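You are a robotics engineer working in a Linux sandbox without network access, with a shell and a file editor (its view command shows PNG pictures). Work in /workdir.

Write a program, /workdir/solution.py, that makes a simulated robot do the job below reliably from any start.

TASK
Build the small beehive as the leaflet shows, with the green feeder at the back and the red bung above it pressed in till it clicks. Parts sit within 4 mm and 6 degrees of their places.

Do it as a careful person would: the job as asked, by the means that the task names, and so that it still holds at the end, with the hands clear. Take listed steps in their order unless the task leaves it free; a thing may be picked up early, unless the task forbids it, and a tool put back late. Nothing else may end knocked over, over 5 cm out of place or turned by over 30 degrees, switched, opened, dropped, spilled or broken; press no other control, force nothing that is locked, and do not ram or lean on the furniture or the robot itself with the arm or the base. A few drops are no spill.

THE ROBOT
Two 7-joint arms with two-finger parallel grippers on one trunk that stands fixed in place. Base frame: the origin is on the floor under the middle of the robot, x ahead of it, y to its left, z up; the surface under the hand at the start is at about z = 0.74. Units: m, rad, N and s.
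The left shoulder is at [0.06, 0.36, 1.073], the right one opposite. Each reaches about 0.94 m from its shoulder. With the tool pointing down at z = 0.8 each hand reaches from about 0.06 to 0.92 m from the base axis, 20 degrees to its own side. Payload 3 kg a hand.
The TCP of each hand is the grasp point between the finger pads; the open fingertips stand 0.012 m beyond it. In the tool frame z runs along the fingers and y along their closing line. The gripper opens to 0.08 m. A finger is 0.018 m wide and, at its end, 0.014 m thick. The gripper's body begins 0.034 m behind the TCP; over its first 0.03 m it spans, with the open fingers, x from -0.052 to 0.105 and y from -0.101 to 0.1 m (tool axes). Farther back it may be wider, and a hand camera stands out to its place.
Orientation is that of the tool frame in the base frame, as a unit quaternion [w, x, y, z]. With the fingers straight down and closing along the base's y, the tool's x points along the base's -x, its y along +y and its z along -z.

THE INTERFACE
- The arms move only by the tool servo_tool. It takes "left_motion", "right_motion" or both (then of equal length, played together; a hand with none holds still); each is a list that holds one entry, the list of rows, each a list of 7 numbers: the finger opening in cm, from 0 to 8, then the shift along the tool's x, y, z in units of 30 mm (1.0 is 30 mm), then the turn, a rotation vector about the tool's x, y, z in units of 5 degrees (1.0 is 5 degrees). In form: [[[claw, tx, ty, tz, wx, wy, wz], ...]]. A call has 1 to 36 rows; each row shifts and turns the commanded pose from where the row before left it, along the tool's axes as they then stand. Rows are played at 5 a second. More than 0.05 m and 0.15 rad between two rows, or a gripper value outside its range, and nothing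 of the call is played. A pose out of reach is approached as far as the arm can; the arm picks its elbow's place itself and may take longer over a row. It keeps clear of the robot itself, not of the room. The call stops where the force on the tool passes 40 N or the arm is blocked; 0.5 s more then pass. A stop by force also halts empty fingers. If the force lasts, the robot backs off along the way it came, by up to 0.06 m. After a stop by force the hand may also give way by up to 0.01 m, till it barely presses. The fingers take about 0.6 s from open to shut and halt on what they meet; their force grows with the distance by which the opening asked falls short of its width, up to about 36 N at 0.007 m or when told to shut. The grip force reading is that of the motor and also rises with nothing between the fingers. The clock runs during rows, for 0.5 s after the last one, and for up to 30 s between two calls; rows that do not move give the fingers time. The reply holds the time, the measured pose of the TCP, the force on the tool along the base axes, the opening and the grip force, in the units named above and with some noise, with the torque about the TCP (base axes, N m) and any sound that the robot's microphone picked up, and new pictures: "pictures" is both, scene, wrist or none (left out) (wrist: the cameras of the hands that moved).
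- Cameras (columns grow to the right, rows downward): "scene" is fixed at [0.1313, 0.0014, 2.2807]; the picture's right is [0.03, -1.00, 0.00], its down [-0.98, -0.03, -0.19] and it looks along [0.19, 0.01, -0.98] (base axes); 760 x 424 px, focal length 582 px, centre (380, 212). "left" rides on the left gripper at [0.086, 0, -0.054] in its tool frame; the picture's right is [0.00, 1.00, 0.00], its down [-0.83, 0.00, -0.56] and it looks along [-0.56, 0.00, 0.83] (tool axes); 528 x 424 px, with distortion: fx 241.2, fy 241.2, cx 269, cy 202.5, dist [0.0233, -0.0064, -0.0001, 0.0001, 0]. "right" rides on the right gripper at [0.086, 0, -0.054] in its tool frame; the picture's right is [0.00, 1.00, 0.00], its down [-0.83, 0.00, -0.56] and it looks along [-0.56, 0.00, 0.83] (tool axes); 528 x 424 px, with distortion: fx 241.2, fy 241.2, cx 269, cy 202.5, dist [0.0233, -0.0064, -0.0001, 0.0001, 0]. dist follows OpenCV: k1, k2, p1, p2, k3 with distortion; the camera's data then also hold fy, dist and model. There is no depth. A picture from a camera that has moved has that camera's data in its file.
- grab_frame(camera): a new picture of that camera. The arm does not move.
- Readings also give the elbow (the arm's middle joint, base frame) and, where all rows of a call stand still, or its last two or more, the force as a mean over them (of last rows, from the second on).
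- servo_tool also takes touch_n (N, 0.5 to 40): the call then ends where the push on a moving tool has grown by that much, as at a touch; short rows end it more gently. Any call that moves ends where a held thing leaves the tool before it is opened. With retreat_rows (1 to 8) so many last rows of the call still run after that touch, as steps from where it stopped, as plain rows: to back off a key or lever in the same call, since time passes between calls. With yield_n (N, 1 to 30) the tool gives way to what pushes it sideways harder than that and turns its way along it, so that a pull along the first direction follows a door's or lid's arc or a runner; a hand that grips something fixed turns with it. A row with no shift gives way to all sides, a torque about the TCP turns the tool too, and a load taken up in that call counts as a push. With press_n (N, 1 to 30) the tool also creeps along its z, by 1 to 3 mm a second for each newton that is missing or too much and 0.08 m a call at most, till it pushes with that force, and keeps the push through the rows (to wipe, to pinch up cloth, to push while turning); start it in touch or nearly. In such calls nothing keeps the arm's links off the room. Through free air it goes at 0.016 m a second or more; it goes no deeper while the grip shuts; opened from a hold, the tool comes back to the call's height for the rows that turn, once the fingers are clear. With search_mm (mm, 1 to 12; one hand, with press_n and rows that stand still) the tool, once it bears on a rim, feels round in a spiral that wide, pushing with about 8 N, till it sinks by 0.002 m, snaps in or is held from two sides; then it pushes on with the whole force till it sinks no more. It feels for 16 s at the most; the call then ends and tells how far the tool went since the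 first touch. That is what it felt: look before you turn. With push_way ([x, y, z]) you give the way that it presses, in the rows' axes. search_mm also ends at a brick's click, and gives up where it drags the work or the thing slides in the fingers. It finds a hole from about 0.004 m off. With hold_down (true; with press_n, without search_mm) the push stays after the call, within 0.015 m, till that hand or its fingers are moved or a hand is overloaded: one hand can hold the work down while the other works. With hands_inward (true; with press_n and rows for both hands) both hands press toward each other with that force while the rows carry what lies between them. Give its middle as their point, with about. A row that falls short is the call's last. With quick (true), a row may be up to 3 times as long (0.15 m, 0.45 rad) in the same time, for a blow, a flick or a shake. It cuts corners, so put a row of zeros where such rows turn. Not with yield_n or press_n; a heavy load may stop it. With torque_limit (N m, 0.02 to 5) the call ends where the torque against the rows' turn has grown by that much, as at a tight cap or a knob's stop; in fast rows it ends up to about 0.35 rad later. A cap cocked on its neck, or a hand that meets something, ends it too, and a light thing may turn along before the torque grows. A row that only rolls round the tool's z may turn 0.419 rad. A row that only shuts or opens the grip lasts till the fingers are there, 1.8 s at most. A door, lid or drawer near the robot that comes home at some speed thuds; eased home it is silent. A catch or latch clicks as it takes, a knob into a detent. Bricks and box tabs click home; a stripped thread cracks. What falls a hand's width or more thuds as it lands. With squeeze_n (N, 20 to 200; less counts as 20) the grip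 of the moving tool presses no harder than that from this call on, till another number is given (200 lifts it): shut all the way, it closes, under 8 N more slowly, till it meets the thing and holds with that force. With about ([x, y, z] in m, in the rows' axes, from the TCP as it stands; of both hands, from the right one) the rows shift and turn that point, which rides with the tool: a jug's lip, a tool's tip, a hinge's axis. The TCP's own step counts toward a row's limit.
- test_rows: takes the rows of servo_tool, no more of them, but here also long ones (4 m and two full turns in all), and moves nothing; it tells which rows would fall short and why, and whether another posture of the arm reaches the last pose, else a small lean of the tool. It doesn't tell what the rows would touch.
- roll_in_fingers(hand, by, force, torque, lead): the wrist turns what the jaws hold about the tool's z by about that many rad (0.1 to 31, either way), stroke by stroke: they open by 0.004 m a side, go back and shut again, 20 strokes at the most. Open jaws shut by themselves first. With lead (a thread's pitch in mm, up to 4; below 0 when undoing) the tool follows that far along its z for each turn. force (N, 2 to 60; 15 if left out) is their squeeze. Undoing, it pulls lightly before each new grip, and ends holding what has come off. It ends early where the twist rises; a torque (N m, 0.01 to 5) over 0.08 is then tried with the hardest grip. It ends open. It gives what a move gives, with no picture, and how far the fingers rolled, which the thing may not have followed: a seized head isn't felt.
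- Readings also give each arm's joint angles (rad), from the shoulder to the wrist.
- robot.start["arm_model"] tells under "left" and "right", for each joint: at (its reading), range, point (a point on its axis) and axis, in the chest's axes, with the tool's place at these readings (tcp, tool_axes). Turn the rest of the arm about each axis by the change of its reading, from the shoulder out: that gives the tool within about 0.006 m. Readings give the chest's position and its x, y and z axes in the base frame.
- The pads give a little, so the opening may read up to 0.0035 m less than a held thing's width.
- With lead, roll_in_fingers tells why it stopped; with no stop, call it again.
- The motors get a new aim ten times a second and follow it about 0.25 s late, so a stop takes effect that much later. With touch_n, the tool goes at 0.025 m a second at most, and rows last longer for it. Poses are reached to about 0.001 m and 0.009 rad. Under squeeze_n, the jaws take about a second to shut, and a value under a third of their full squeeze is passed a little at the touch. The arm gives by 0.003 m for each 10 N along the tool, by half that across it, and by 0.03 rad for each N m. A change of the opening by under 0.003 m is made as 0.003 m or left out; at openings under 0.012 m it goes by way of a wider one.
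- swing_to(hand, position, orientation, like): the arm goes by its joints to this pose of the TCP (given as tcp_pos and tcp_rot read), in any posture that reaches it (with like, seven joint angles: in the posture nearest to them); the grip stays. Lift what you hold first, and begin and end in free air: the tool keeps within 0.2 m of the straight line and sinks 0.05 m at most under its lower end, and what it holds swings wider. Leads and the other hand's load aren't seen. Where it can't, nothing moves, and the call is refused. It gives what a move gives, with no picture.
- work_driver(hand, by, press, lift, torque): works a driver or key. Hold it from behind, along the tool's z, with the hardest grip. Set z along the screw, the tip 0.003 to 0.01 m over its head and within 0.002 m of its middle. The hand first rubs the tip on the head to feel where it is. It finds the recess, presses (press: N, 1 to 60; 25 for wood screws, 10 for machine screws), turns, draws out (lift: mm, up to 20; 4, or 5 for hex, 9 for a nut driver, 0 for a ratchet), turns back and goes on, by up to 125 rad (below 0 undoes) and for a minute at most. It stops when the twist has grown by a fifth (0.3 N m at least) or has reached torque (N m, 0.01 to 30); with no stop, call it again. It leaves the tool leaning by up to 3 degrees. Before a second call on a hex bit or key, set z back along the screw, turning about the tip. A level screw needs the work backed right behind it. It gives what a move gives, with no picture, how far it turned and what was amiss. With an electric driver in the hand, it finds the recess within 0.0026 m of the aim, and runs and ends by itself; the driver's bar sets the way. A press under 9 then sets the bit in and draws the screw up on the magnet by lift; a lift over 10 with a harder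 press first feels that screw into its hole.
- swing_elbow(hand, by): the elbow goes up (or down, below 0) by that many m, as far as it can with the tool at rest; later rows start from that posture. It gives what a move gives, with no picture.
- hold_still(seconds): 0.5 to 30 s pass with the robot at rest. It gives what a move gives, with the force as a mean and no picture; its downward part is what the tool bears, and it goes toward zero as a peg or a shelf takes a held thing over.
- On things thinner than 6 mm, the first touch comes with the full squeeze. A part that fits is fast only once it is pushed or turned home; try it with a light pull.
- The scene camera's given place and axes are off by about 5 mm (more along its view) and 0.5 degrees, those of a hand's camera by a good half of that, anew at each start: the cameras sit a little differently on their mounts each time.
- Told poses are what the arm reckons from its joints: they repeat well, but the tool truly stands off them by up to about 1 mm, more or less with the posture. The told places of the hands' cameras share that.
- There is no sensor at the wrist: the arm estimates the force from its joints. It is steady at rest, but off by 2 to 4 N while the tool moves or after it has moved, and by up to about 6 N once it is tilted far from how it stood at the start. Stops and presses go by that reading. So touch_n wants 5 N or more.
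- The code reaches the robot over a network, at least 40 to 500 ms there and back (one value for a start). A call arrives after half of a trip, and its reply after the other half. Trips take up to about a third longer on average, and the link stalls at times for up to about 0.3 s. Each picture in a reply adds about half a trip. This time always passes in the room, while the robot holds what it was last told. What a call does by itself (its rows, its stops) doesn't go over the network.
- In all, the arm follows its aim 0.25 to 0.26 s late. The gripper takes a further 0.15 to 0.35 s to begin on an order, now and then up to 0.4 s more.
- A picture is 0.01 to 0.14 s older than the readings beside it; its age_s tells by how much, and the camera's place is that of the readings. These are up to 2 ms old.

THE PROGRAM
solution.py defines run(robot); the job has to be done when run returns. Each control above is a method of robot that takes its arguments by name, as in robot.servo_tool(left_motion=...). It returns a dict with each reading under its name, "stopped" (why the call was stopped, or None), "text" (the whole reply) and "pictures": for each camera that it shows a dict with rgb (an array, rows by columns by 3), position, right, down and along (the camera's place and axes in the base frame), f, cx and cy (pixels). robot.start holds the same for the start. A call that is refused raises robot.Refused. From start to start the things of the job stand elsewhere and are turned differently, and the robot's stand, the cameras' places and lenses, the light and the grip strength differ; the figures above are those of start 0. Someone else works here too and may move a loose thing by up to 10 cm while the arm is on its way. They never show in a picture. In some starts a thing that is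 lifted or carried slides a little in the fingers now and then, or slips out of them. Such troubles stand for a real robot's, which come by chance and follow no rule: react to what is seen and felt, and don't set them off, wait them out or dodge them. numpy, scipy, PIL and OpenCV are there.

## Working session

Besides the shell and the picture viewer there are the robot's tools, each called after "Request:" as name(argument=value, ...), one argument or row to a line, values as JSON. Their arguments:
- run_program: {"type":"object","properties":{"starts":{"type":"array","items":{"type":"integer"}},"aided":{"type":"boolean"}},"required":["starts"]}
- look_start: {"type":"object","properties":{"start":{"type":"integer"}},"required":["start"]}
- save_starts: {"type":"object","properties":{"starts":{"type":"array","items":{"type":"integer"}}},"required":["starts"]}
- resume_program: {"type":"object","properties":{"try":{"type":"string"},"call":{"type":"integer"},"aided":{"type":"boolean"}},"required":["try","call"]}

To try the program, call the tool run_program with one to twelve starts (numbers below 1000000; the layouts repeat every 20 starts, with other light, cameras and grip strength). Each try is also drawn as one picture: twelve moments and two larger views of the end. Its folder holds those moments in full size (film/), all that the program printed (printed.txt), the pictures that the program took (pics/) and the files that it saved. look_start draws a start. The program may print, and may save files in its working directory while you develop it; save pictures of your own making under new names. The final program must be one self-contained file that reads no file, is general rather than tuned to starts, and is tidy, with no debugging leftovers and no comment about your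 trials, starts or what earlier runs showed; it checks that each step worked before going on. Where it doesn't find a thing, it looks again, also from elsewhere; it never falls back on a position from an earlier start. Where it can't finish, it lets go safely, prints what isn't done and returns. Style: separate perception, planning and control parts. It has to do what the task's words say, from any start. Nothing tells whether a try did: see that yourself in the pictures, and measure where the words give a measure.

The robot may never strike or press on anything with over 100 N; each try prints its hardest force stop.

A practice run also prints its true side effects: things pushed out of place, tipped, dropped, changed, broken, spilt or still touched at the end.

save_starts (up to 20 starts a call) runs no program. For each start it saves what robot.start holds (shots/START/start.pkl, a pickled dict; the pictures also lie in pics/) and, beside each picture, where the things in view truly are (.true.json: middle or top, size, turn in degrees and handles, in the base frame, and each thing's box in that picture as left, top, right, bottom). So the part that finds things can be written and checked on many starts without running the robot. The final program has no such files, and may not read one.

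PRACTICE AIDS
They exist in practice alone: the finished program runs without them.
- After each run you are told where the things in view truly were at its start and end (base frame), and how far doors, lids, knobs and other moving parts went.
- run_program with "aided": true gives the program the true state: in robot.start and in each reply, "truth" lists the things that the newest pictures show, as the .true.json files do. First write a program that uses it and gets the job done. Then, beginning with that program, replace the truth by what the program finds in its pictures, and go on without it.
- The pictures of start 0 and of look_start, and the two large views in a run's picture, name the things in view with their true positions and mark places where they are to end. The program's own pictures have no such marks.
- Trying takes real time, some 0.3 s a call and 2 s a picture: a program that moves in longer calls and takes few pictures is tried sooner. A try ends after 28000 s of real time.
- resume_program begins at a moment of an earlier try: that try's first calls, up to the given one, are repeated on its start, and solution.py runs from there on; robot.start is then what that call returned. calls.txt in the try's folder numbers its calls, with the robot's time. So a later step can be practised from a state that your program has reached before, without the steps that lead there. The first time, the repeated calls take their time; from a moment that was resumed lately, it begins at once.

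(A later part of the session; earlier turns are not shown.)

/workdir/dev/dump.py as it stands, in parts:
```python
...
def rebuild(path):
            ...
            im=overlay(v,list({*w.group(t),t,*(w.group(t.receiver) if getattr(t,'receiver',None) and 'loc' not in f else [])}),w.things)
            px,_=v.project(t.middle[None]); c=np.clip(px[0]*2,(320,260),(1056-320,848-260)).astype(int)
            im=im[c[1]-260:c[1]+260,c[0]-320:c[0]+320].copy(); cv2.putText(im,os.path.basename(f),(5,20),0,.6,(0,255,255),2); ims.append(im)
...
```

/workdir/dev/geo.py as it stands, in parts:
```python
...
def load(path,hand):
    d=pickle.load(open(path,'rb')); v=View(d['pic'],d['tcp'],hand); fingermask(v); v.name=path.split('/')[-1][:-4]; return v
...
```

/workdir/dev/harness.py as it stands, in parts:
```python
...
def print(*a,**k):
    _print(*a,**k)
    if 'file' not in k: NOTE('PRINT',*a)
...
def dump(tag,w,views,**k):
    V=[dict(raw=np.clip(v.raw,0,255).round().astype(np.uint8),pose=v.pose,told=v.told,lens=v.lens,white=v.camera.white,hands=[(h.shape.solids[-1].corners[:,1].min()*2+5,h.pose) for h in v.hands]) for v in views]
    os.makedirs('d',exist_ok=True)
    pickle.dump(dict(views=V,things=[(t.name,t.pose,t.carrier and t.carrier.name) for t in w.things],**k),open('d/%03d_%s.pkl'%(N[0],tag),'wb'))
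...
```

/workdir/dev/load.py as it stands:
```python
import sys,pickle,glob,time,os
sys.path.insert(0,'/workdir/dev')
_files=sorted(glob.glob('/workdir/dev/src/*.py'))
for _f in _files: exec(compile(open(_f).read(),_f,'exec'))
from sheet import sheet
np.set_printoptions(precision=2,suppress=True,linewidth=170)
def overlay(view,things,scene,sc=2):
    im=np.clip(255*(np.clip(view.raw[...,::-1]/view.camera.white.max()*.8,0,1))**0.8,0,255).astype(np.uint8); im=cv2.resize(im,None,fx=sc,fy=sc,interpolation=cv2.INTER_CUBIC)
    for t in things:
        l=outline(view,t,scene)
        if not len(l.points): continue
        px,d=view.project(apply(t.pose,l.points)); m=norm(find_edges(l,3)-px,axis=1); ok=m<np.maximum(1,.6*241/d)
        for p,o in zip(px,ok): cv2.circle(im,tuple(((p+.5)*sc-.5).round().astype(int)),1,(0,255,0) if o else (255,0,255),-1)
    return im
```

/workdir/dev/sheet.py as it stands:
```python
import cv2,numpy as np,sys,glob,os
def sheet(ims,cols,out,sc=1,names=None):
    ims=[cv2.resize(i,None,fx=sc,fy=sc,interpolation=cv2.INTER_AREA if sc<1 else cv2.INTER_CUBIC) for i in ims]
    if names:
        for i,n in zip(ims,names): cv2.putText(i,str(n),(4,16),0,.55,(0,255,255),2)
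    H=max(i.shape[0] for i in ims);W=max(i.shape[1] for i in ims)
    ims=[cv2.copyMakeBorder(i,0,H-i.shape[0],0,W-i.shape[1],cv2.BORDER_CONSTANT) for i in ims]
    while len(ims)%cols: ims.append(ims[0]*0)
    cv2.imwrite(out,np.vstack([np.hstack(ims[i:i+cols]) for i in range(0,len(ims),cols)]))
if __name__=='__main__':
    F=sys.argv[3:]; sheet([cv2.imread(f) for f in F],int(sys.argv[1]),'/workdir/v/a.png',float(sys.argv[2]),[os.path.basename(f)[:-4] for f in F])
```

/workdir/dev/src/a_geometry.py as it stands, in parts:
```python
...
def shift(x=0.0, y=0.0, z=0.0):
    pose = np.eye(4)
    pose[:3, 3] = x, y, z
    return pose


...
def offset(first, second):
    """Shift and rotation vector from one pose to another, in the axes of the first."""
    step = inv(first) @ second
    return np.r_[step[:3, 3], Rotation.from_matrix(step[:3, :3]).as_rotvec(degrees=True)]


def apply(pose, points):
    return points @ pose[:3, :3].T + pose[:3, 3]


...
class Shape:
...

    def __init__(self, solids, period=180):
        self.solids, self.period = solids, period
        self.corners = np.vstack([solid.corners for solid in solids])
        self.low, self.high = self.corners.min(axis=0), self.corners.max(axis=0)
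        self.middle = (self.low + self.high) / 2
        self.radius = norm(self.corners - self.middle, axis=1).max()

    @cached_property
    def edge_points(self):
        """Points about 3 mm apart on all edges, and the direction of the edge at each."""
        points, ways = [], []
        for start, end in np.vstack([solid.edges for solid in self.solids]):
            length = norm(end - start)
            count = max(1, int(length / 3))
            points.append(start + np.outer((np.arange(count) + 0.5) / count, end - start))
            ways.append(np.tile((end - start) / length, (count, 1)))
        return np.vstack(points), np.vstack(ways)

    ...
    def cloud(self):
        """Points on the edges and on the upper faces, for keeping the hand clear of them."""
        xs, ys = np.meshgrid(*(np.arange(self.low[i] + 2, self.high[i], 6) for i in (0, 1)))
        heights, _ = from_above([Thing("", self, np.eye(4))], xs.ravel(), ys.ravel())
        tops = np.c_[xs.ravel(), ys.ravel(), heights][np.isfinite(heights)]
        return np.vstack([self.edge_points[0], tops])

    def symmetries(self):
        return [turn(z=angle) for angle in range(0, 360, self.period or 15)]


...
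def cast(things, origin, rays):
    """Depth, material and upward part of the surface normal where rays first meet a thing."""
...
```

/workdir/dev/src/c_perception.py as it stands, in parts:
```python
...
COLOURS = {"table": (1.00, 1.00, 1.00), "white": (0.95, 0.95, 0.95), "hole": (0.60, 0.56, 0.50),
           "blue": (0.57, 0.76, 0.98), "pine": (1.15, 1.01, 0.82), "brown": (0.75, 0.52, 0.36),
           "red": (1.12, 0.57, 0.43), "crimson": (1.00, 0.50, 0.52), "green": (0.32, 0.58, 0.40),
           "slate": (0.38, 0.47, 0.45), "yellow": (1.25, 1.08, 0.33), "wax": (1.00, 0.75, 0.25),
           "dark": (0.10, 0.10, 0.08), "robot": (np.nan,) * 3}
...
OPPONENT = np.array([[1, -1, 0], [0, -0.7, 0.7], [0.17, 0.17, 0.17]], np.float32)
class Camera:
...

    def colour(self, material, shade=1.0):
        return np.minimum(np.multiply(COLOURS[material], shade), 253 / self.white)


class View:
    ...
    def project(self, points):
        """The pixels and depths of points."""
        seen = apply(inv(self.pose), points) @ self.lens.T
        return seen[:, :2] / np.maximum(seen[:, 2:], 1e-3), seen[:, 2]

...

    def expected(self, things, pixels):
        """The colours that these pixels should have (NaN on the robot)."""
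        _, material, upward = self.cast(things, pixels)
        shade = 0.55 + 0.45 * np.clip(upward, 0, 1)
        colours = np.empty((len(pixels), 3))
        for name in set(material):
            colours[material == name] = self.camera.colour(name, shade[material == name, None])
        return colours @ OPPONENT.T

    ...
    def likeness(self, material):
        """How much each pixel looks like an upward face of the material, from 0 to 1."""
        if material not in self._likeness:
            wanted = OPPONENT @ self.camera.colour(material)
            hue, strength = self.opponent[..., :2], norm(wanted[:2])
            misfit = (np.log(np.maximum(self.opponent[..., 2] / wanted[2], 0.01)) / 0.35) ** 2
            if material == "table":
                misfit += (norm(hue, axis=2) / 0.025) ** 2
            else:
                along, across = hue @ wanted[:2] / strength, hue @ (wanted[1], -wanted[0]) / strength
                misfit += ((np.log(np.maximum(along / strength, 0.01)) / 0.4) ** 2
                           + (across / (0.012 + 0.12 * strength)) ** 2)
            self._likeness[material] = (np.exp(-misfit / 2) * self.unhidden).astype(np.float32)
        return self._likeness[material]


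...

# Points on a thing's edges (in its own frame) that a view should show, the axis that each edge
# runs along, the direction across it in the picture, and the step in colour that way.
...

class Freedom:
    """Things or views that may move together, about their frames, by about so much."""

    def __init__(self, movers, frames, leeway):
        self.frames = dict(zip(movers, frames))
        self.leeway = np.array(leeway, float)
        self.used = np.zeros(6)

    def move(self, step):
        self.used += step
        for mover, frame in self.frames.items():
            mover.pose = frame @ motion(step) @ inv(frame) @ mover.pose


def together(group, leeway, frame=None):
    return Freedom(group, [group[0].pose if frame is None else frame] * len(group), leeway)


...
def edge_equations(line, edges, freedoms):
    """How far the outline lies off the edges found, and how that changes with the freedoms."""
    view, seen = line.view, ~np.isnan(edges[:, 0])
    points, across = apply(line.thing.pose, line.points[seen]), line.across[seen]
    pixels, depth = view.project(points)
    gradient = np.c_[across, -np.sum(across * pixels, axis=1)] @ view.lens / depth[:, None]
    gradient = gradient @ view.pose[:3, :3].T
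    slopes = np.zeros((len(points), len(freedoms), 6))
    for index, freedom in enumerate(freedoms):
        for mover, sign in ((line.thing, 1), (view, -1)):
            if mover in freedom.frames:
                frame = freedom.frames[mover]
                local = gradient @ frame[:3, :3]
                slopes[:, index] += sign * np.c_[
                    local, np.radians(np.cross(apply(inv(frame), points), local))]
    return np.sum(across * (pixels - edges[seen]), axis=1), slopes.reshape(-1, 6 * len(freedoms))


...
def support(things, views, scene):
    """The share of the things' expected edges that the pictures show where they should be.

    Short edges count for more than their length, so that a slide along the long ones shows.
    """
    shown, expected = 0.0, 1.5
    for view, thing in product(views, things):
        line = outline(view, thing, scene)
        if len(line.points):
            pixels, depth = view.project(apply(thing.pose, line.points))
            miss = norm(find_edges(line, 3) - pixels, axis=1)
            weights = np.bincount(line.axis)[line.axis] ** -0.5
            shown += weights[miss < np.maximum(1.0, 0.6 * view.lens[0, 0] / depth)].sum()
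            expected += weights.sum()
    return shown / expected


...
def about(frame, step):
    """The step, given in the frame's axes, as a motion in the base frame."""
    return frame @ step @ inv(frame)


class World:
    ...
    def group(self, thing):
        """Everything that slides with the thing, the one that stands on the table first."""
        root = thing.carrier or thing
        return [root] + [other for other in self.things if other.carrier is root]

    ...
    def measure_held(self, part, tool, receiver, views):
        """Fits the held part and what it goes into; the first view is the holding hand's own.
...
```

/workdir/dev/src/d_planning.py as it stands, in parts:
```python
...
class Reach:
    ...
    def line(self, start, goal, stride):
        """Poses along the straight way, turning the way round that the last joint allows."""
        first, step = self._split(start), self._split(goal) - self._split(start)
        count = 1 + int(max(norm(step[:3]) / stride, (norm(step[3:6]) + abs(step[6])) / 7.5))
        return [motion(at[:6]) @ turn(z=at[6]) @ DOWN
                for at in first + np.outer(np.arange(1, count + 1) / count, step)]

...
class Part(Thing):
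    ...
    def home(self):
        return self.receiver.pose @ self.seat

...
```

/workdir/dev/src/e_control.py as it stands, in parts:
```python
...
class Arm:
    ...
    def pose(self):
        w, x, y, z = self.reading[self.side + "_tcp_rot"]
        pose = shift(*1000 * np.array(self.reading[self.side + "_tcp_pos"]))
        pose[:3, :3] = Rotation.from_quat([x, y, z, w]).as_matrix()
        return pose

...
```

```bash
cd /workdir; sed -i 's/px,_=v.project(t.middle\[None\]); c=np.clip(px\[0\]\*2,(320,260),(1056-320,848-260)).astype(int)/px,_=v.project(t.middle[None]); c=np.clip(px[0]*2 if v is not V[0] or "held" not in f else np.array([528,300]),(320,260),(1056-320,848-260)).astype(int)/' dev/dump.py; sed -i 's/cv2.circle(im,tuple(((p+.5)\*sc-.5).round().astype(int)),1,/cv2.circle(im,tuple(((p+.5)*sc-.5).round().astype(int)),1+(sc>2),/' dev/load.py; python dev/dump.py 2 runs/014_start6/d/{056,060,108}_held.pkl; grep -E "held|seat" runs/014_start6/log.txt | head -24 | cut -c1-130
```

```text
 48  123 held entrance block [68.7 88.5] inhand [ 1.6  0.3  0.7 -0.2  0.2 -0.1] obs [ 0.3  0.3 -0.6  0.  -0.   0. ] 1.5s
 52  128 held entrance block [82.2 81.3] inhand [-0.3  0.2 -0.1 -0.1 -0.7  0.1] obs [ 0.2  0.4 -0.6  0.  -0.  -0. ] 0.2s
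 52  128 seat entrance block [-0.6 -0.1 14.7  0.2  0.4 -0.2] 0.55 15.06 0
 56  133 held entrance block [69.7 86.3] inhand [-0.1  0.   0.5 -0.1 -0.1 -0.1] obs [ 0.1  0.2 -0.5  0.  -0.  -0. ] 1.5s
 60  139 held entrance block [82.1 82.1] inhand [-0.4 -0.2  0.1 -0.1 -0.4 -0.1] obs [ 0.1  0.3 -0.5  0.  -0.  -0. ] 0.2s
 60  139 seat entrance block [ 0.6 -0.5 13.1 -0.2  0.5  0.1] 0.8 13.72 0
 64  143 held entrance block [69.8 84.4] inhand [ 0.5  0.1 -0.6 -0.1 -1.1  0.2] obs [ 0.   0.5 -0.3  0.  -0.  -0. ] 1.3s
 68  149 held entrance block [81.8 74.7] inhand [-0.5  0.4 -0.3 -0.1 -0.6  0.2] obs [ 0.1  0.4 -0.5  0.  -0.  -0. ] 0.2s
 68  149 seat entrance block [-1.7  0.1 14.9 -0.1  0.6 -0.3] 1.56 15.8 0
 72  153 held entrance block [66.6 83.1] inhand [-0.2 -0.2  0.1 -0.  -0.2 -0.2] obs [-0.1  0.5 -0.2  0.  -0.   0. ] 1.3s
 76  159 held entrance block [82.  82.6] inhand [ 0.1 -0.1  0.9 -0.   0.1  0. ] obs [ 0.1  0.4 -0.4  0.  -0.   0. ] 0.1s
 76  159 seat entrance block [ 0.8  0.5 13.8  0.1 -0.4  0.3] 0.82 14.21 0
 80  163 held entrance block [70.9 79.6] inhand [-0.   0.  -0.3 -0.2 -0.5  0.1] obs [ 0.   0.5 -0.2  0.  -0.   0. ] 1.4s
 84  168 held entrance block [81.8 79.3] inhand [-0.4 -0.2 -0.3  0.   0.4 -0.3] obs [ 0.2  0.3 -0.4  0.  -0.  -0. ] 0.2s
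 84  168 seat entrance block [-0.6 -1.1 15.  -0.1 -0.4  0.1] 1.27 15.33 0
 88  172 held entrance block [72.1 85.3] inhand [ 0.5  0.2 -0.4 -0.1 -0.6  0.2] obs [ 0.   0.4 -0.3  0.  -0.   0. ] 1.3s
 92  178 held entrance block [82.3 80.9] inhand [ 0.1 -0.1  0.9 -0.   0.6 -0.1] obs [ 0.2  0.4 -0.5  0.  -0.  -0. ] 0.2s
 92  178 seat entrance block [ 0.6  0.5 13.7 -0.1 -0.3 -0.1] 0.76 13.9 0
 96  183 held entrance block [70.9 84. ] inhand [-0.2  0.2 -0.2 -0.2 -0.5  0.1] obs [-0.   0.3 -0.2  0.  -0.  -0. ] 1.4s
100  188 held entrance block [79.6 74.9] inhand [-0.3 -0.4 -0.4  0.  -1.6 -0.2] obs [ 0.1  0.3 -0.3  0.  -0.  -0.1] 0.2s
100  188 seat entrance block [-2.9 -0.8 14.1  0.4  1.4  0.3] 2.66 16.11 0
104  193 held entrance block [72. 87.] inhand [ 0.1  0.2  0.1 -0.1 -0.3  0.2] obs [-0.1  0.4 -0.1  0.  -0.  -0. ] 1.3s
108  199 held entrance block [76.3 79.4] inhand [-0.8 -0.1 -0.7  0.  -0.2 -0.1] obs [ 0.1  0.2 -0.4  0.  -0.  -0. ] 0.2s
108  199 seat entrance block [ 0.6  0.4  0.5  0.  -0.1  0.1] 0.75 0.69 0
```

View /workdir/v/a.png

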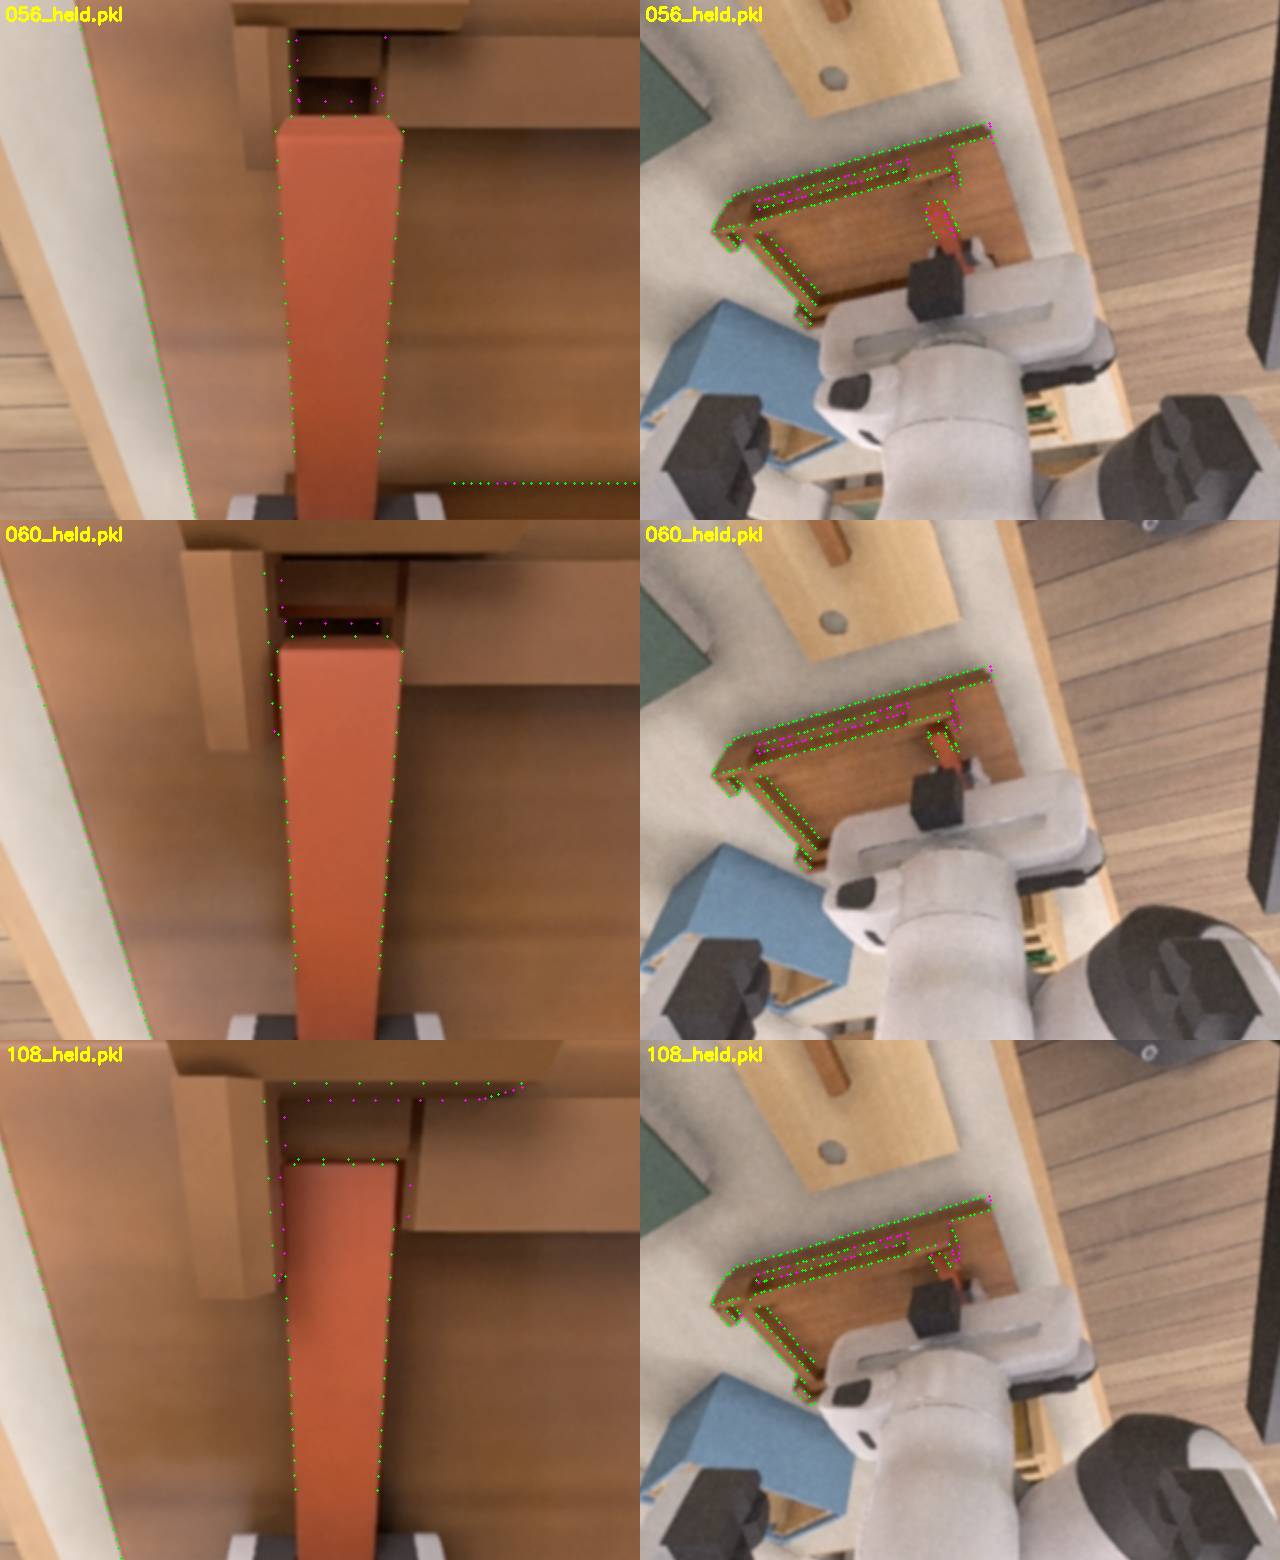

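```bash
cd /workdir; python - <<'EOF'
p='dev/src/a_geometry.py'; s=open(p).read()
s=s.replace('"""Points about 3 mm apart on all edges','"""Points about 1.5 mm apart on all edges').replace('count = max(1, int(length / 3))','count = max(1, int(length / 1.5))').replace('np.vstack([self.edge_points[0], tops])','np.vstack([self.edge_points[0][::2], tops])')
open(p,'w').write(s)
p='dev/src/c_perception.py'; s=open(p).read()
a=s.index('    def expected(self'); b=s.index('    @cached_property\n    def opponent')
s=s[:a]+s[b:]
s=s.replace('''    def colour(self, material, shade=1.0):
        return np.minimum(np.multiply(COLOURS[material], shade), 253 / self.white)
''','''    def colours(self, materials, upward):
        """The colours to expect of faces whose normals have this upward part (NaN on the robot)."""
        plain = np.array([COLOURS[material] for material in materials]).reshape(-1, 3)
        shade = 0.55 + 0.45 * np.clip(upward, 0, 1)
        return np.minimum(plain * shade[:, None], 253 / self.white) @ OPPONENT.T
''')
s=s.replace("wanted = OPPONENT @ self.camera.colour(material)","wanted = self.camera.colours([material], [1.0])[0]")
a=s.index('# Points on a thing\'s edges'); b=s.index('class Freedom')
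s=s[:a]+'''# Points on a thing's edges (in its own frame) that a view should show. For each: the axis that
# the edge runs along, the direction across it in the picture, the step in colour that way,
# whether that step may as well be reversed, and how much wider to search as it is near the camera.
Outline = namedtuple("Outline", "view thing points axis across step unsigned zoom")


def outline(view, thing, scene):
    points, ways = thing.shape.edge_points
    pixels, depth = view.project(apply(thing.pose, points))
    along = view.project(apply(thing.pose, points + ways))[0] - pixels
    length = norm(along, axis=1)
    thinned = np.arange(len(points)) * 0.618 % 1 < length / 2
    keep = np.flatnonzero((depth > 20) & thinned & (length * depth > 0.25 * view.lens[0, 0])
                          & np.all((pixels > 9) & (pixels < np.subtract(view.size, 10)), axis=1))
    keep = keep[view.cast(scene, pixels[keep])[0] > depth[keep] - 0.7]
    across = along[keep, ::-1] * (-1, 1) / length[keep, None]
    beside = pixels[keep] + across * np.array([-1.6, -0.05, 0.05, 1.6])[:, None, None]
    far, material, upward = view.cast(scene, beside.reshape(-1, 2))
    colours = view.camera.colours(material, upward).reshape(4, -1, 3)
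    far, material, upward = (each.reshape(4, -1) for each in (np.minimum(far, 1e4), material, upward))
    step, wide_step = colours[2] - colours[1], colours[3] - colours[0]
    clean = (norm(step, axis=1) > 0.09) & (norm(wide_step - step, axis=1) < 0.4 * norm(step, axis=1))
    # Close up, a ledge or crease within one material shows too, but the light decides which way.
    unsigned = ((depth[keep] < 170) & np.all(material == material[0], axis=0) & (material[0] != "robot")
                & ((abs(far[2] - far[1]) > 2) | (abs(upward[2] - upward[1]) > 0.2)))
    step[unsigned] = 0.35 * colours[1, unsigned]
    use = clean | unsigned
    keep = keep[use]
    return Outline(view, thing, points[keep], np.abs(ways[keep]).argmax(axis=1), across[use],
                   step[use], unsigned[use], np.clip(150 / depth[keep], 1, 3))


def find_edges(line, reach):
    """For each point of the outline, the pixel of the matching edge within reach (or NaN)."""
    pixels, _ = line.view.project(apply(line.thing.pose, line.points))
    offsets = np.arange(-reach - 1, reach + 1.1, 0.5)
    across = line.across * line.zoom[:, None]
    profile = 0.0
    for aside in (-1.2, 0, 1.2):
        at = (pixels + aside * across[:, ::-1] * (1, -1))[:, None]
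        at = (at + across[:, None] * offsets[:, None]).astype(np.float32)
        profile = profile + cv2.remap(line.view.opponent, at, None, cv2.INTER_CUBIC,
                                      borderMode=cv2.BORDER_REPLICATE) / 3
    slope = profile[:, 2:] - profile[:, :-2]
    size = norm(line.step, axis=1, keepdims=True)
    rise = np.einsum("ijk,ik->ij", slope, line.step / size)
    rise[line.unsigned] = abs(rise[line.unsigned])
    before, here, after = rise[:, :-2], rise[:, 1:-1], rise[:, 2:]
    agreement = here / (norm(slope[:, 1:-1], axis=2) + 1e-9)
    peak = (here >= before) & (here > after) & (here > 0.006 + 0.045 * size) & (agreement > 0.5)
    offsets = offsets[2:-2]
    merit = (peak * np.sqrt(np.clip(here / size, 0, 0.3)) * agreement ** 2
             * np.exp(-(offsets / reach) ** 2))
    chosen = np.arange(len(pixels)), merit.argmax(axis=1)
    bend = np.minimum(before[chosen] - 2 * here[chosen] + after[chosen], -1e-9)
    distance = offsets[chosen[1]] + 0.25 * (before[chosen] - after[chosen]) / bend
    return pixels + across * np.where(merit[chosen] > 0, distance, np.nan)[:, None]


'''+s[b:]
s=s.replace('''    points, across = apply(line.thing.pose, line.points[seen]), line.across[seen]
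''','''    points = apply(line.thing.pose, line.points[seen])
    across = line.across[seen] / line.zoom[seen, None]
''')
s=s.replace('''            pixels, depth = view.project(apply(thing.pose, line.points))
            miss = norm(find_edges(line, 3) - pixels, axis=1)
            weights = np.bincount(line.axis)[line.axis] ** -0.5
            shown += weights[miss < np.maximum(1.0, 0.6 * view.lens[0, 0] / depth)].sum()''','''            pixels, _ = view.project(apply(thing.pose, line.points))
            miss = norm(find_edges(line, 3) - pixels, axis=1)
            weights = np.bincount(line.axis)[line.axis] ** -0.5
            shown += weights[miss < line.zoom].sum()''')
open(p,'w').write(s)
p='dev/load.py'; s=open(p).read()
s=s.replace("ok=m<np.maximum(1,.6*241/d)","ok=m<l.zoom")
open(p,'w').write(s)
EOF
cat > dev/refit.py <<'EOF'
import sys; _a=sys.argv[1:]; __name__='x'
exec(open('/workdir/dev/dump.py').read())
ims=[]
for f in _a:
    w,V,t,d=rebuild(f); t0=time.time(); p0=t.pose; h0=t.home
    r=w.measure_held(t,d['tool'],t.receiver,V)
    sym=min(t.shape.symmetries(),key=lambda s:norm(offset(t.home@s,t.pose)[3:]))
    top=shift(z=t.shape.high[2])
    print(f[-26:],np.array(r),'d part',offset(p0@top,t.pose@top),'d hive',offset(h0,t.home)[[0,1,2,5]],'rel',offset(t.home@sym@top,t.pose@top),'%.1f'%(time.time()-t0))
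    im=overlay(V[0],[t,*w.group(t.receiver)],w.things,3)[:900,312:-312]; ims.append(im)
sheet(ims,2,'/workdir/v/a.png',0.75)
EOF
python dev/refit.py runs/014_start6/d/{060,108}_held.pkl runs/014_start7/d/{135,137,139,155}_held.pkl 2>&1 | tail; ls runs/014_start7/d | head -30 | tr '\n' ' '
```

```text
/014_start6/d/060_held.pkl [0.85 0.86] d part [ 1.91  0.03 -0.24 -0.04 -0.68 -0.02] d hive [-0.49  0.04  0.2   0.03] rel [ 2.14 -0.4  12.65 -0.21 -0.12  0.04] 0.2
/014_start6/d/108_held.pkl [0.87 0.85] d part [ 0.61  0.05  0.04 -0.05  0.77 -0.13] d hive [-0.11 -0.04  0.01  0.06] rel [ 1.11  0.42  0.51  0.05  0.64 -0.05] 0.2
/014_start7/d/135_held.pkl [0.49 0.7 ] d part [-0.04 -0.01 -0.23  0.08  0.02  0.05] d hive [ 0.2  -0.03 -0.1  -0.06] rel [ -0.65  -0.09 111.53   0.11   0.29   0.46] 5.5
Traceback (most recent call last):
  File "/workdir/dev/refit.py", line 5, in <module>
    w,V,t,d=rebuild(f); t0=time.time(); p0=t.pose; h0=t.home
            ~~~~~~~^^^
  File "<string>", line 4, in rebuild
FileNotFoundError: [Errno 2] No such file or directory: 'runs/014_start7/d/137_held.pkl'
036_loc.pkl 049_held.pkl 053_held.pkl 060_seated.pkl 062_loc.pkl 075_held.pkl 079_held.pkl 079_loc.pkl 087_seated.pkl 089_loc.pkl 102_held.pkl 106_held.pkl 112_seated.pkl 114_loc.pkl 127_held.pkl 131_held.pkl 135_held.pkl 139_held.pkl 143_held.pkl 147_held.pkl 151_held.pkl 155_held.pkl 162_seated.pkl 164_loc.pkl 177_held.pkl 181_held.pkl 185_held.pkl 189_held.pkl 193_held.pkl 197_held.pkl 
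```

```bash
cd /workdir; python dev/refit.py runs/014_start6/d/{060,108}_held.pkl runs/014_start7/d/{135,139}_held.pkl 2>&1 | tail
```

```text
/014_start6/d/060_held.pkl [0.85 0.86] d part [ 1.91  0.03 -0.24 -0.04 -0.68 -0.02] d hive [-0.49  0.04  0.2   0.03] rel [ 2.14 -0.4  12.65 -0.21 -0.12  0.04] 0.2
/014_start6/d/108_held.pkl [0.87 0.85] d part [ 0.61  0.05  0.04 -0.05  0.77 -0.13] d hive [-0.11 -0.04  0.01  0.06] rel [ 1.11  0.42  0.51  0.05  0.64 -0.05] 0.2
/014_start7/d/135_held.pkl [0.49 0.7 ] d part [-0.04 -0.01 -0.23  0.08  0.02  0.05] d hive [ 0.2  -0.03 -0.1  -0.06] rel [ -0.65  -0.09 111.53   0.11   0.29   0.46] 5.7
/014_start7/d/139_held.pkl [0.77 0.71] d part [-2.86  0.14  0.45  0.08  0.75 -0.14] d hive [-0.01  0.01 -0.02 -0.01] rel [-3.04  0.66 18.68 -0.05  0.82 -0.4 ] 0.7
```

View /workdir/v/a.png

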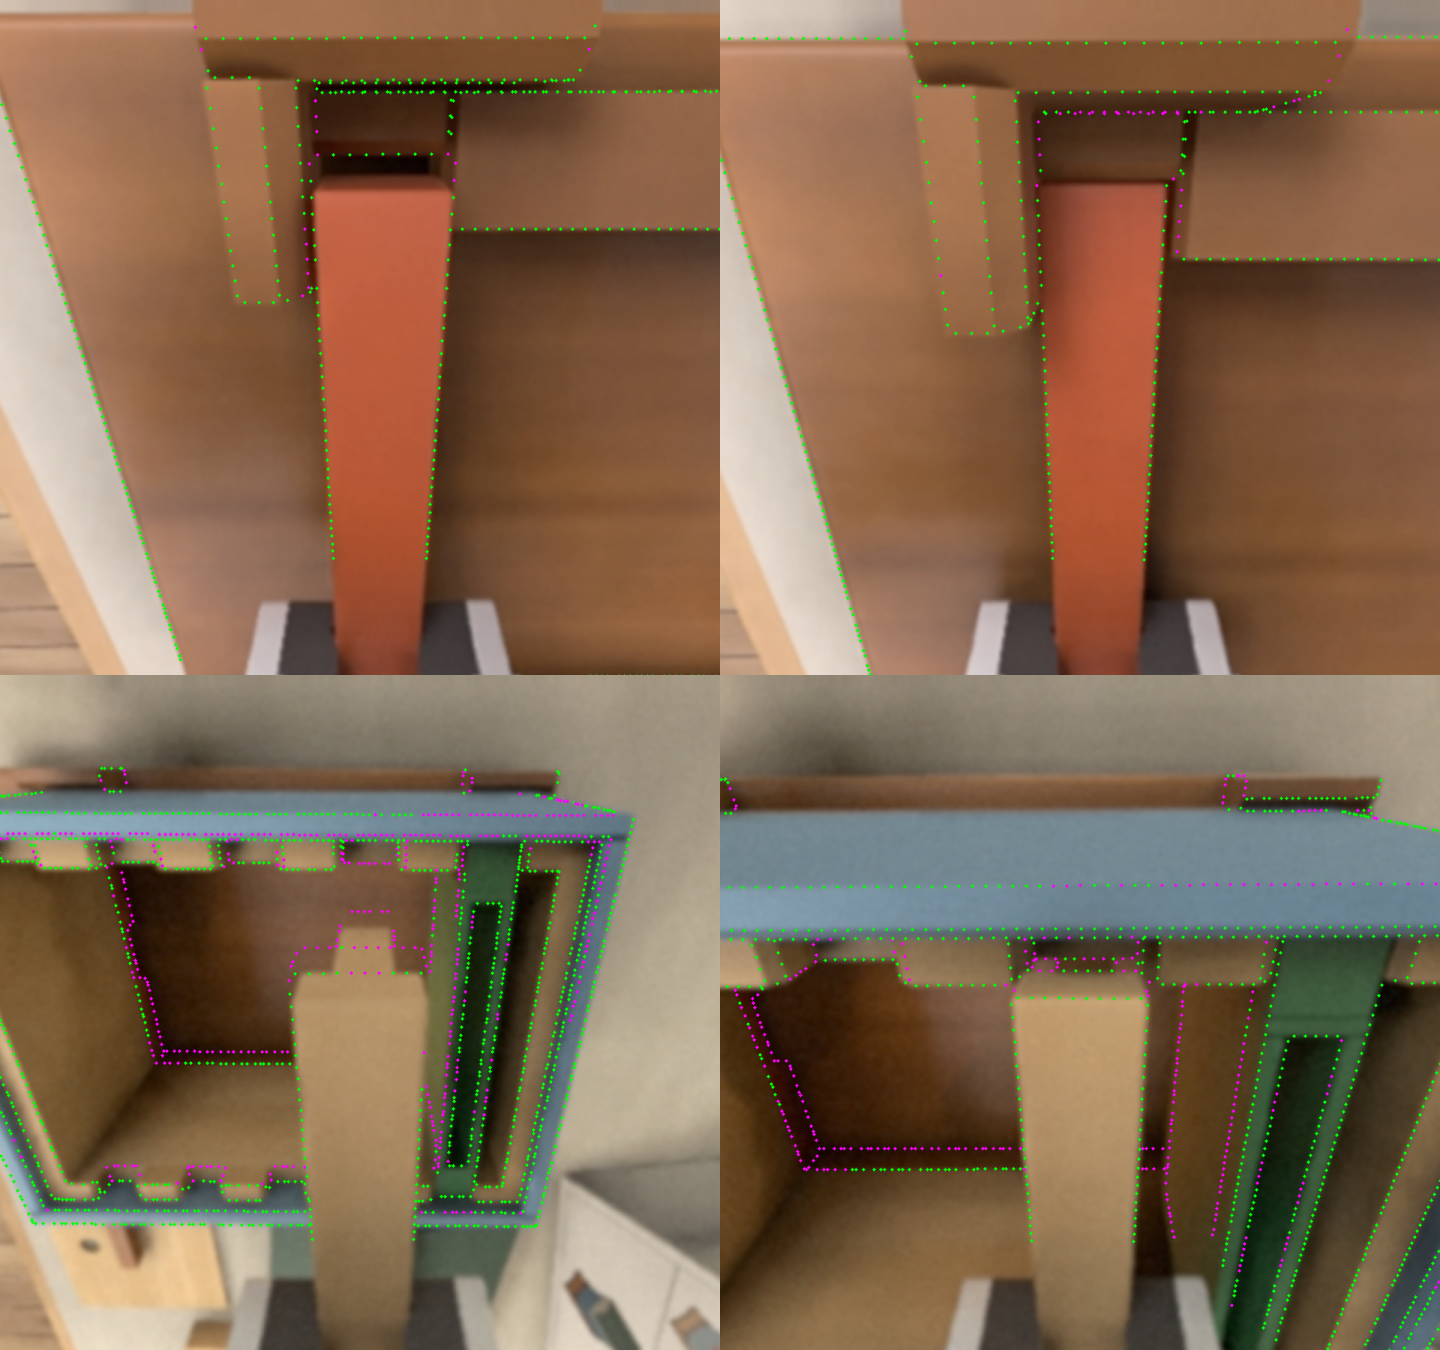

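```bash
cd /workdir; cat > /tmp/t.py <<'EOF'
import sys; sys.argv=['x']; __name__='x'
exec(open('/workdir/dev/dump.py').read())
w,V,t,d=rebuild('runs/014_start6/d/060_held.pkl')
w.measure_held(t,d['tool'],t.receiver,V)
print(inv(d['tool'])@t.pose); print(inv(d['tool'])@V[0].pose)
v=V[0]; l=outline(v,t,w.things); m=l.axis==1
print(np.c_[l.points[m],v.project(apply(t.pose,l.points[m]))[0]])
pts,ways=t.shape.edge_points; px,dep=v.project(apply(t.pose,pts)); s=(abs(pts[:,0])>64)&(abs(pts[:,1])<1)&(abs(ways[:,1])>.5)
D,M,U=v.cast(w.things,px[s]); print(np.c_[pts[s],px[s],dep[s],D],M)
EOF
python /tmp/t.py
```

```text
[[ 1.   -0.    0.01 15.43]
 [-0.   -1.   -0.01  0.39]
 [ 0.01  0.01 -1.   15.94]
 [ 0.    0.    0.    1.  ]]
[[  0.    -0.82  -0.57  85.5 ]
 [  1.    -0.     0.    -1.15]
 [ -0.    -0.57   0.82 -57.98]
 [  0.     0.     0.     1.  ]]
[[ 64.5   -6.22  15.4  302.62  68.09]
 [ 64.5   -4.67  15.4  295.34  68.11]
 [ 64.5   -3.11  15.4  288.07  68.13]
 [ 64.5   -1.56  15.4  280.8   68.14]
 [ 64.5    0.    15.4  273.54  68.16]
 [ 64.5    1.56  15.4  266.28  68.18]
 [ 64.5    3.11  15.4  259.01  68.2 ]
 [ 64.5    4.67  15.4  251.76  68.22]
 [ 64.5    6.22  15.4  244.5   68.23]]
[[ 64.5    0.     8.3  273.23  65.17  57.53  57.53]
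 [-64.5    0.     8.3  271.51 339.88 129.94 115.96]
 [ 64.5    0.    15.4  273.54  68.16  51.65  51.65]
 [-64.5    0.    15.4  271.56 354.13 124.06  53.5 ]
 [-64.5    0.     0.   271.46 324.77 136.81 108.45]
 [-64.5    0.     8.3  271.51 339.88 129.94 115.96]
 [ 64.5    0.     0.   272.95  62.37  64.4   63.09]
 [ 64.5    0.     8.3  273.23  65.17  57.53  57.53]] ['red' 'red' 'red' 'robot' 'red' 'red' 'brown' 'red']
```

```bash
cd /workdir; cat > /tmp/t.py <<'EOF'
import sys; sys.argv=['x']; __name__='x'
exec(open('/workdir/dev/dump.py').read())
ims=[]
for f,xs in (('runs/014_start7/d/135_held.pkl',(-7,-5,-3,0)),('runs/014_start7/d/127_held.pkl',(-7,-3,0,3))):
  for x in xs:
    w,V,t,d=rebuild(f); tool=d['tool']; t.pose=about(tool,shift(x))@t.pose
    fit([t],V[:1],w.things,[together([t],(6,.3,6,1,6,.5),tool)])
    top=inv(tool)@t.pose@shift(z=86)
    print(x,top[:3,3],top[2,:2]*57.3,round(support([t],V[:1],w.things),2),round(support([t],V[1:],w.things),2))
    ims.append(overlay(V[0],[t],w.things,4)[300:1000,850:1300])
sheet(ims,4,'/workdir/v/a.png',0.75)
EOF
python /tmp/t.py
```

```text
-7 [1.63 0.48 0.49] [-0.28  0.14] 0.47 0.44
-5 [1.55 0.47 0.13] [0.22 0.15] 0.47 0.45
-3 [1.6  0.48 0.39] [-0.11  0.14] 0.47 0.47
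0 [3.24 0.53 5.2 ] [-6.87  0.17] 0.45 0.19
-7 [-1.46  0.38 -1.58] [1.26 0.34] 0.53 0.28
-3 [-1.44  0.37 -1.48] [1.1  0.34] 0.53 0.31
0 [3.08 0.33 3.8 ] [-6.32 -0.09] 0.42 0.24
3 [3.1  0.34 3.3 ] [-5.51  0.01] 0.41 0.23
```

View /workdir/v/a.png

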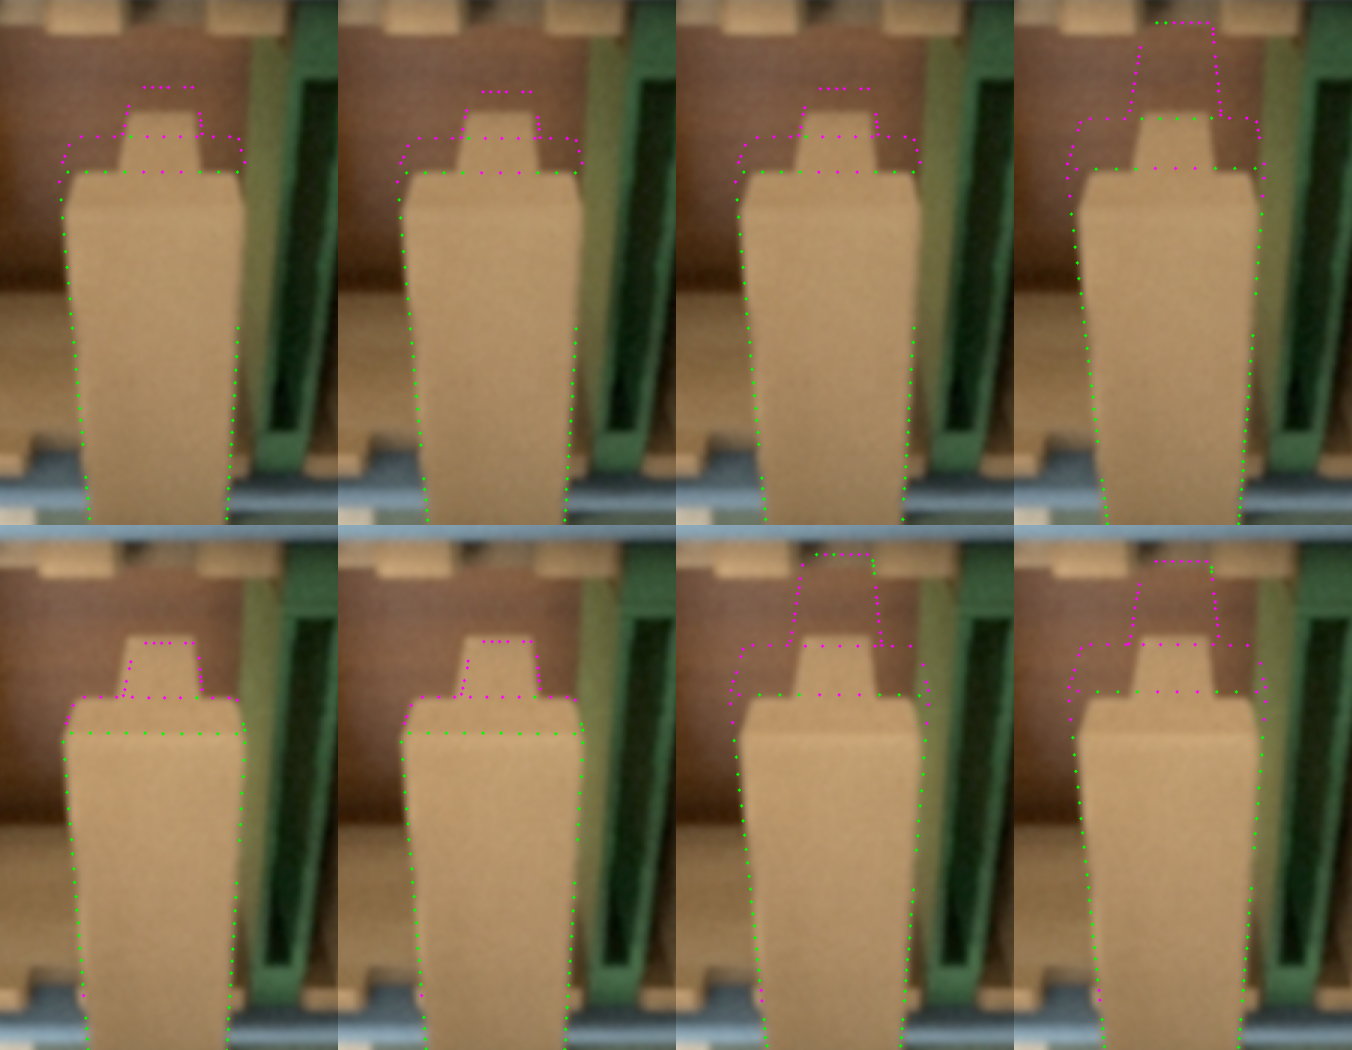

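```bash
cd /workdir; cat > dev/slips.py <<'EOF'
"""true in-hand position of held parts over time"""
import sys,pickle,numpy as np
from scipy.spatial.transform import Rotation as R
np.set_printoptions(precision=0,suppress=True,linewidth=200)
M={'floor':'hive floor','body':'hive body','feeder':'frame feeder','bung':'feed bung','roof':'hive roof'}
for run in sys.argv[1:]:
    H=pickle.load(open(run+'/hist.pkl','rb')); print(run); cur=None; seq=[]; rd=None
    def flush():
        if seq and (np.ptp([s[1] for s in seq],axis=0).max()>2.5 or max(s[2] for s in seq)>3 or '-v' in sys.argv): print('  ',cur,' '.join('%d:%s t%d'%(n,str(p).replace(' ',''),t) for n,p,t in seq[:9]))
    for n,name,r,held in H:
        if 'left_tcp_pos' in r: rd=r
        if (held[0] if held else None)!=cur: flush(); seq=[]; cur=held[0] if held else None
        if not held: continue
        s,nm=held[0]; p=np.array(rd[s+'_tcp_pos'])*1000; q=rd[s+'_tcp_rot']; Rm=R.from_quat([*q[1:],q[0]]).as_matrix()
        T=[t for t in r.get('truth') or [] if t['name']==M.get(nm,nm)]
        if not T: continue
        t=min(T,key=lambda t:np.linalg.norm(np.array(t['centre'])*1000-p-Rm[:,2]*30)); c=Rm.T@(np.array(t['centre'])*1000-p)
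        if np.linalg.norm(c)<110 and (not seq or abs(c-seq[-1][1]).max()>1.6 or abs(t.get('tilt',0)-seq[-1][2])>1): seq.append((n,c,t.get('tilt',0)))
    flush()
EOF
python dev/slips.py runs/014_*
```

```text
runs/014_start0
   ('left', 'comb frame') 121:[2.1.42.] t0 123:[1.-1.42.] t0 128:[1.-1.41.] t15 131:[1.-1.42.] t4 134:[1.-1.42.] t2 145:[-0.-1.42.] t0 146:[-0.-1.41.] t2
   ('left', 'comb frame') 164:[1.1.42.] t0 171:[1.-1.42.] t14 174:[1.-1.42.] t0
   ('left', 'comb frame') 204:[1.1.42.] t0 207:[1.-0.42.] t0 216:[0.-0.42.] t2 219:[1.-0.43.] t13 222:[1.-1.42.] t1 225:[0.-1.42.] t14 228:[1.0.42.] t2 245:[-1.-0.42.] t1 253:[-2.-1.42.] t3
runs/014_start1
runs/014_start2
   ('left', 'entrance block') 44:[-0.-1.7.] t0 52:[-0.0.7.] t7 56:[0.0.6.] t1 60:[0.-0.5.] t6 65:[-1.-0.6.] t12
runs/014_start5
   ('left', 'comb frame') 198:[-1.0.42.] t0 199:[-0.1.48.] t0
runs/014_start6
   ('left', 'body') 124:[1.65.37.] t0 126:[-0.64.45.] t3 131:[0.65.45.] t0
   ('left', 'comb frame') 179:[-1.0.41.] t0 190:[-0.1.44.] t1
runs/014_start7
   ('left', 'comb frame') 253:[-1.1.42.] t0 261:[-2.1.41.] t3 265:[-2.1.41.] t1 303:[-5.0.42.] t2 308:[-4.-0.41.] t0 313:[-5.-0.42.] t2 316:[-4.0.41.] t0
```

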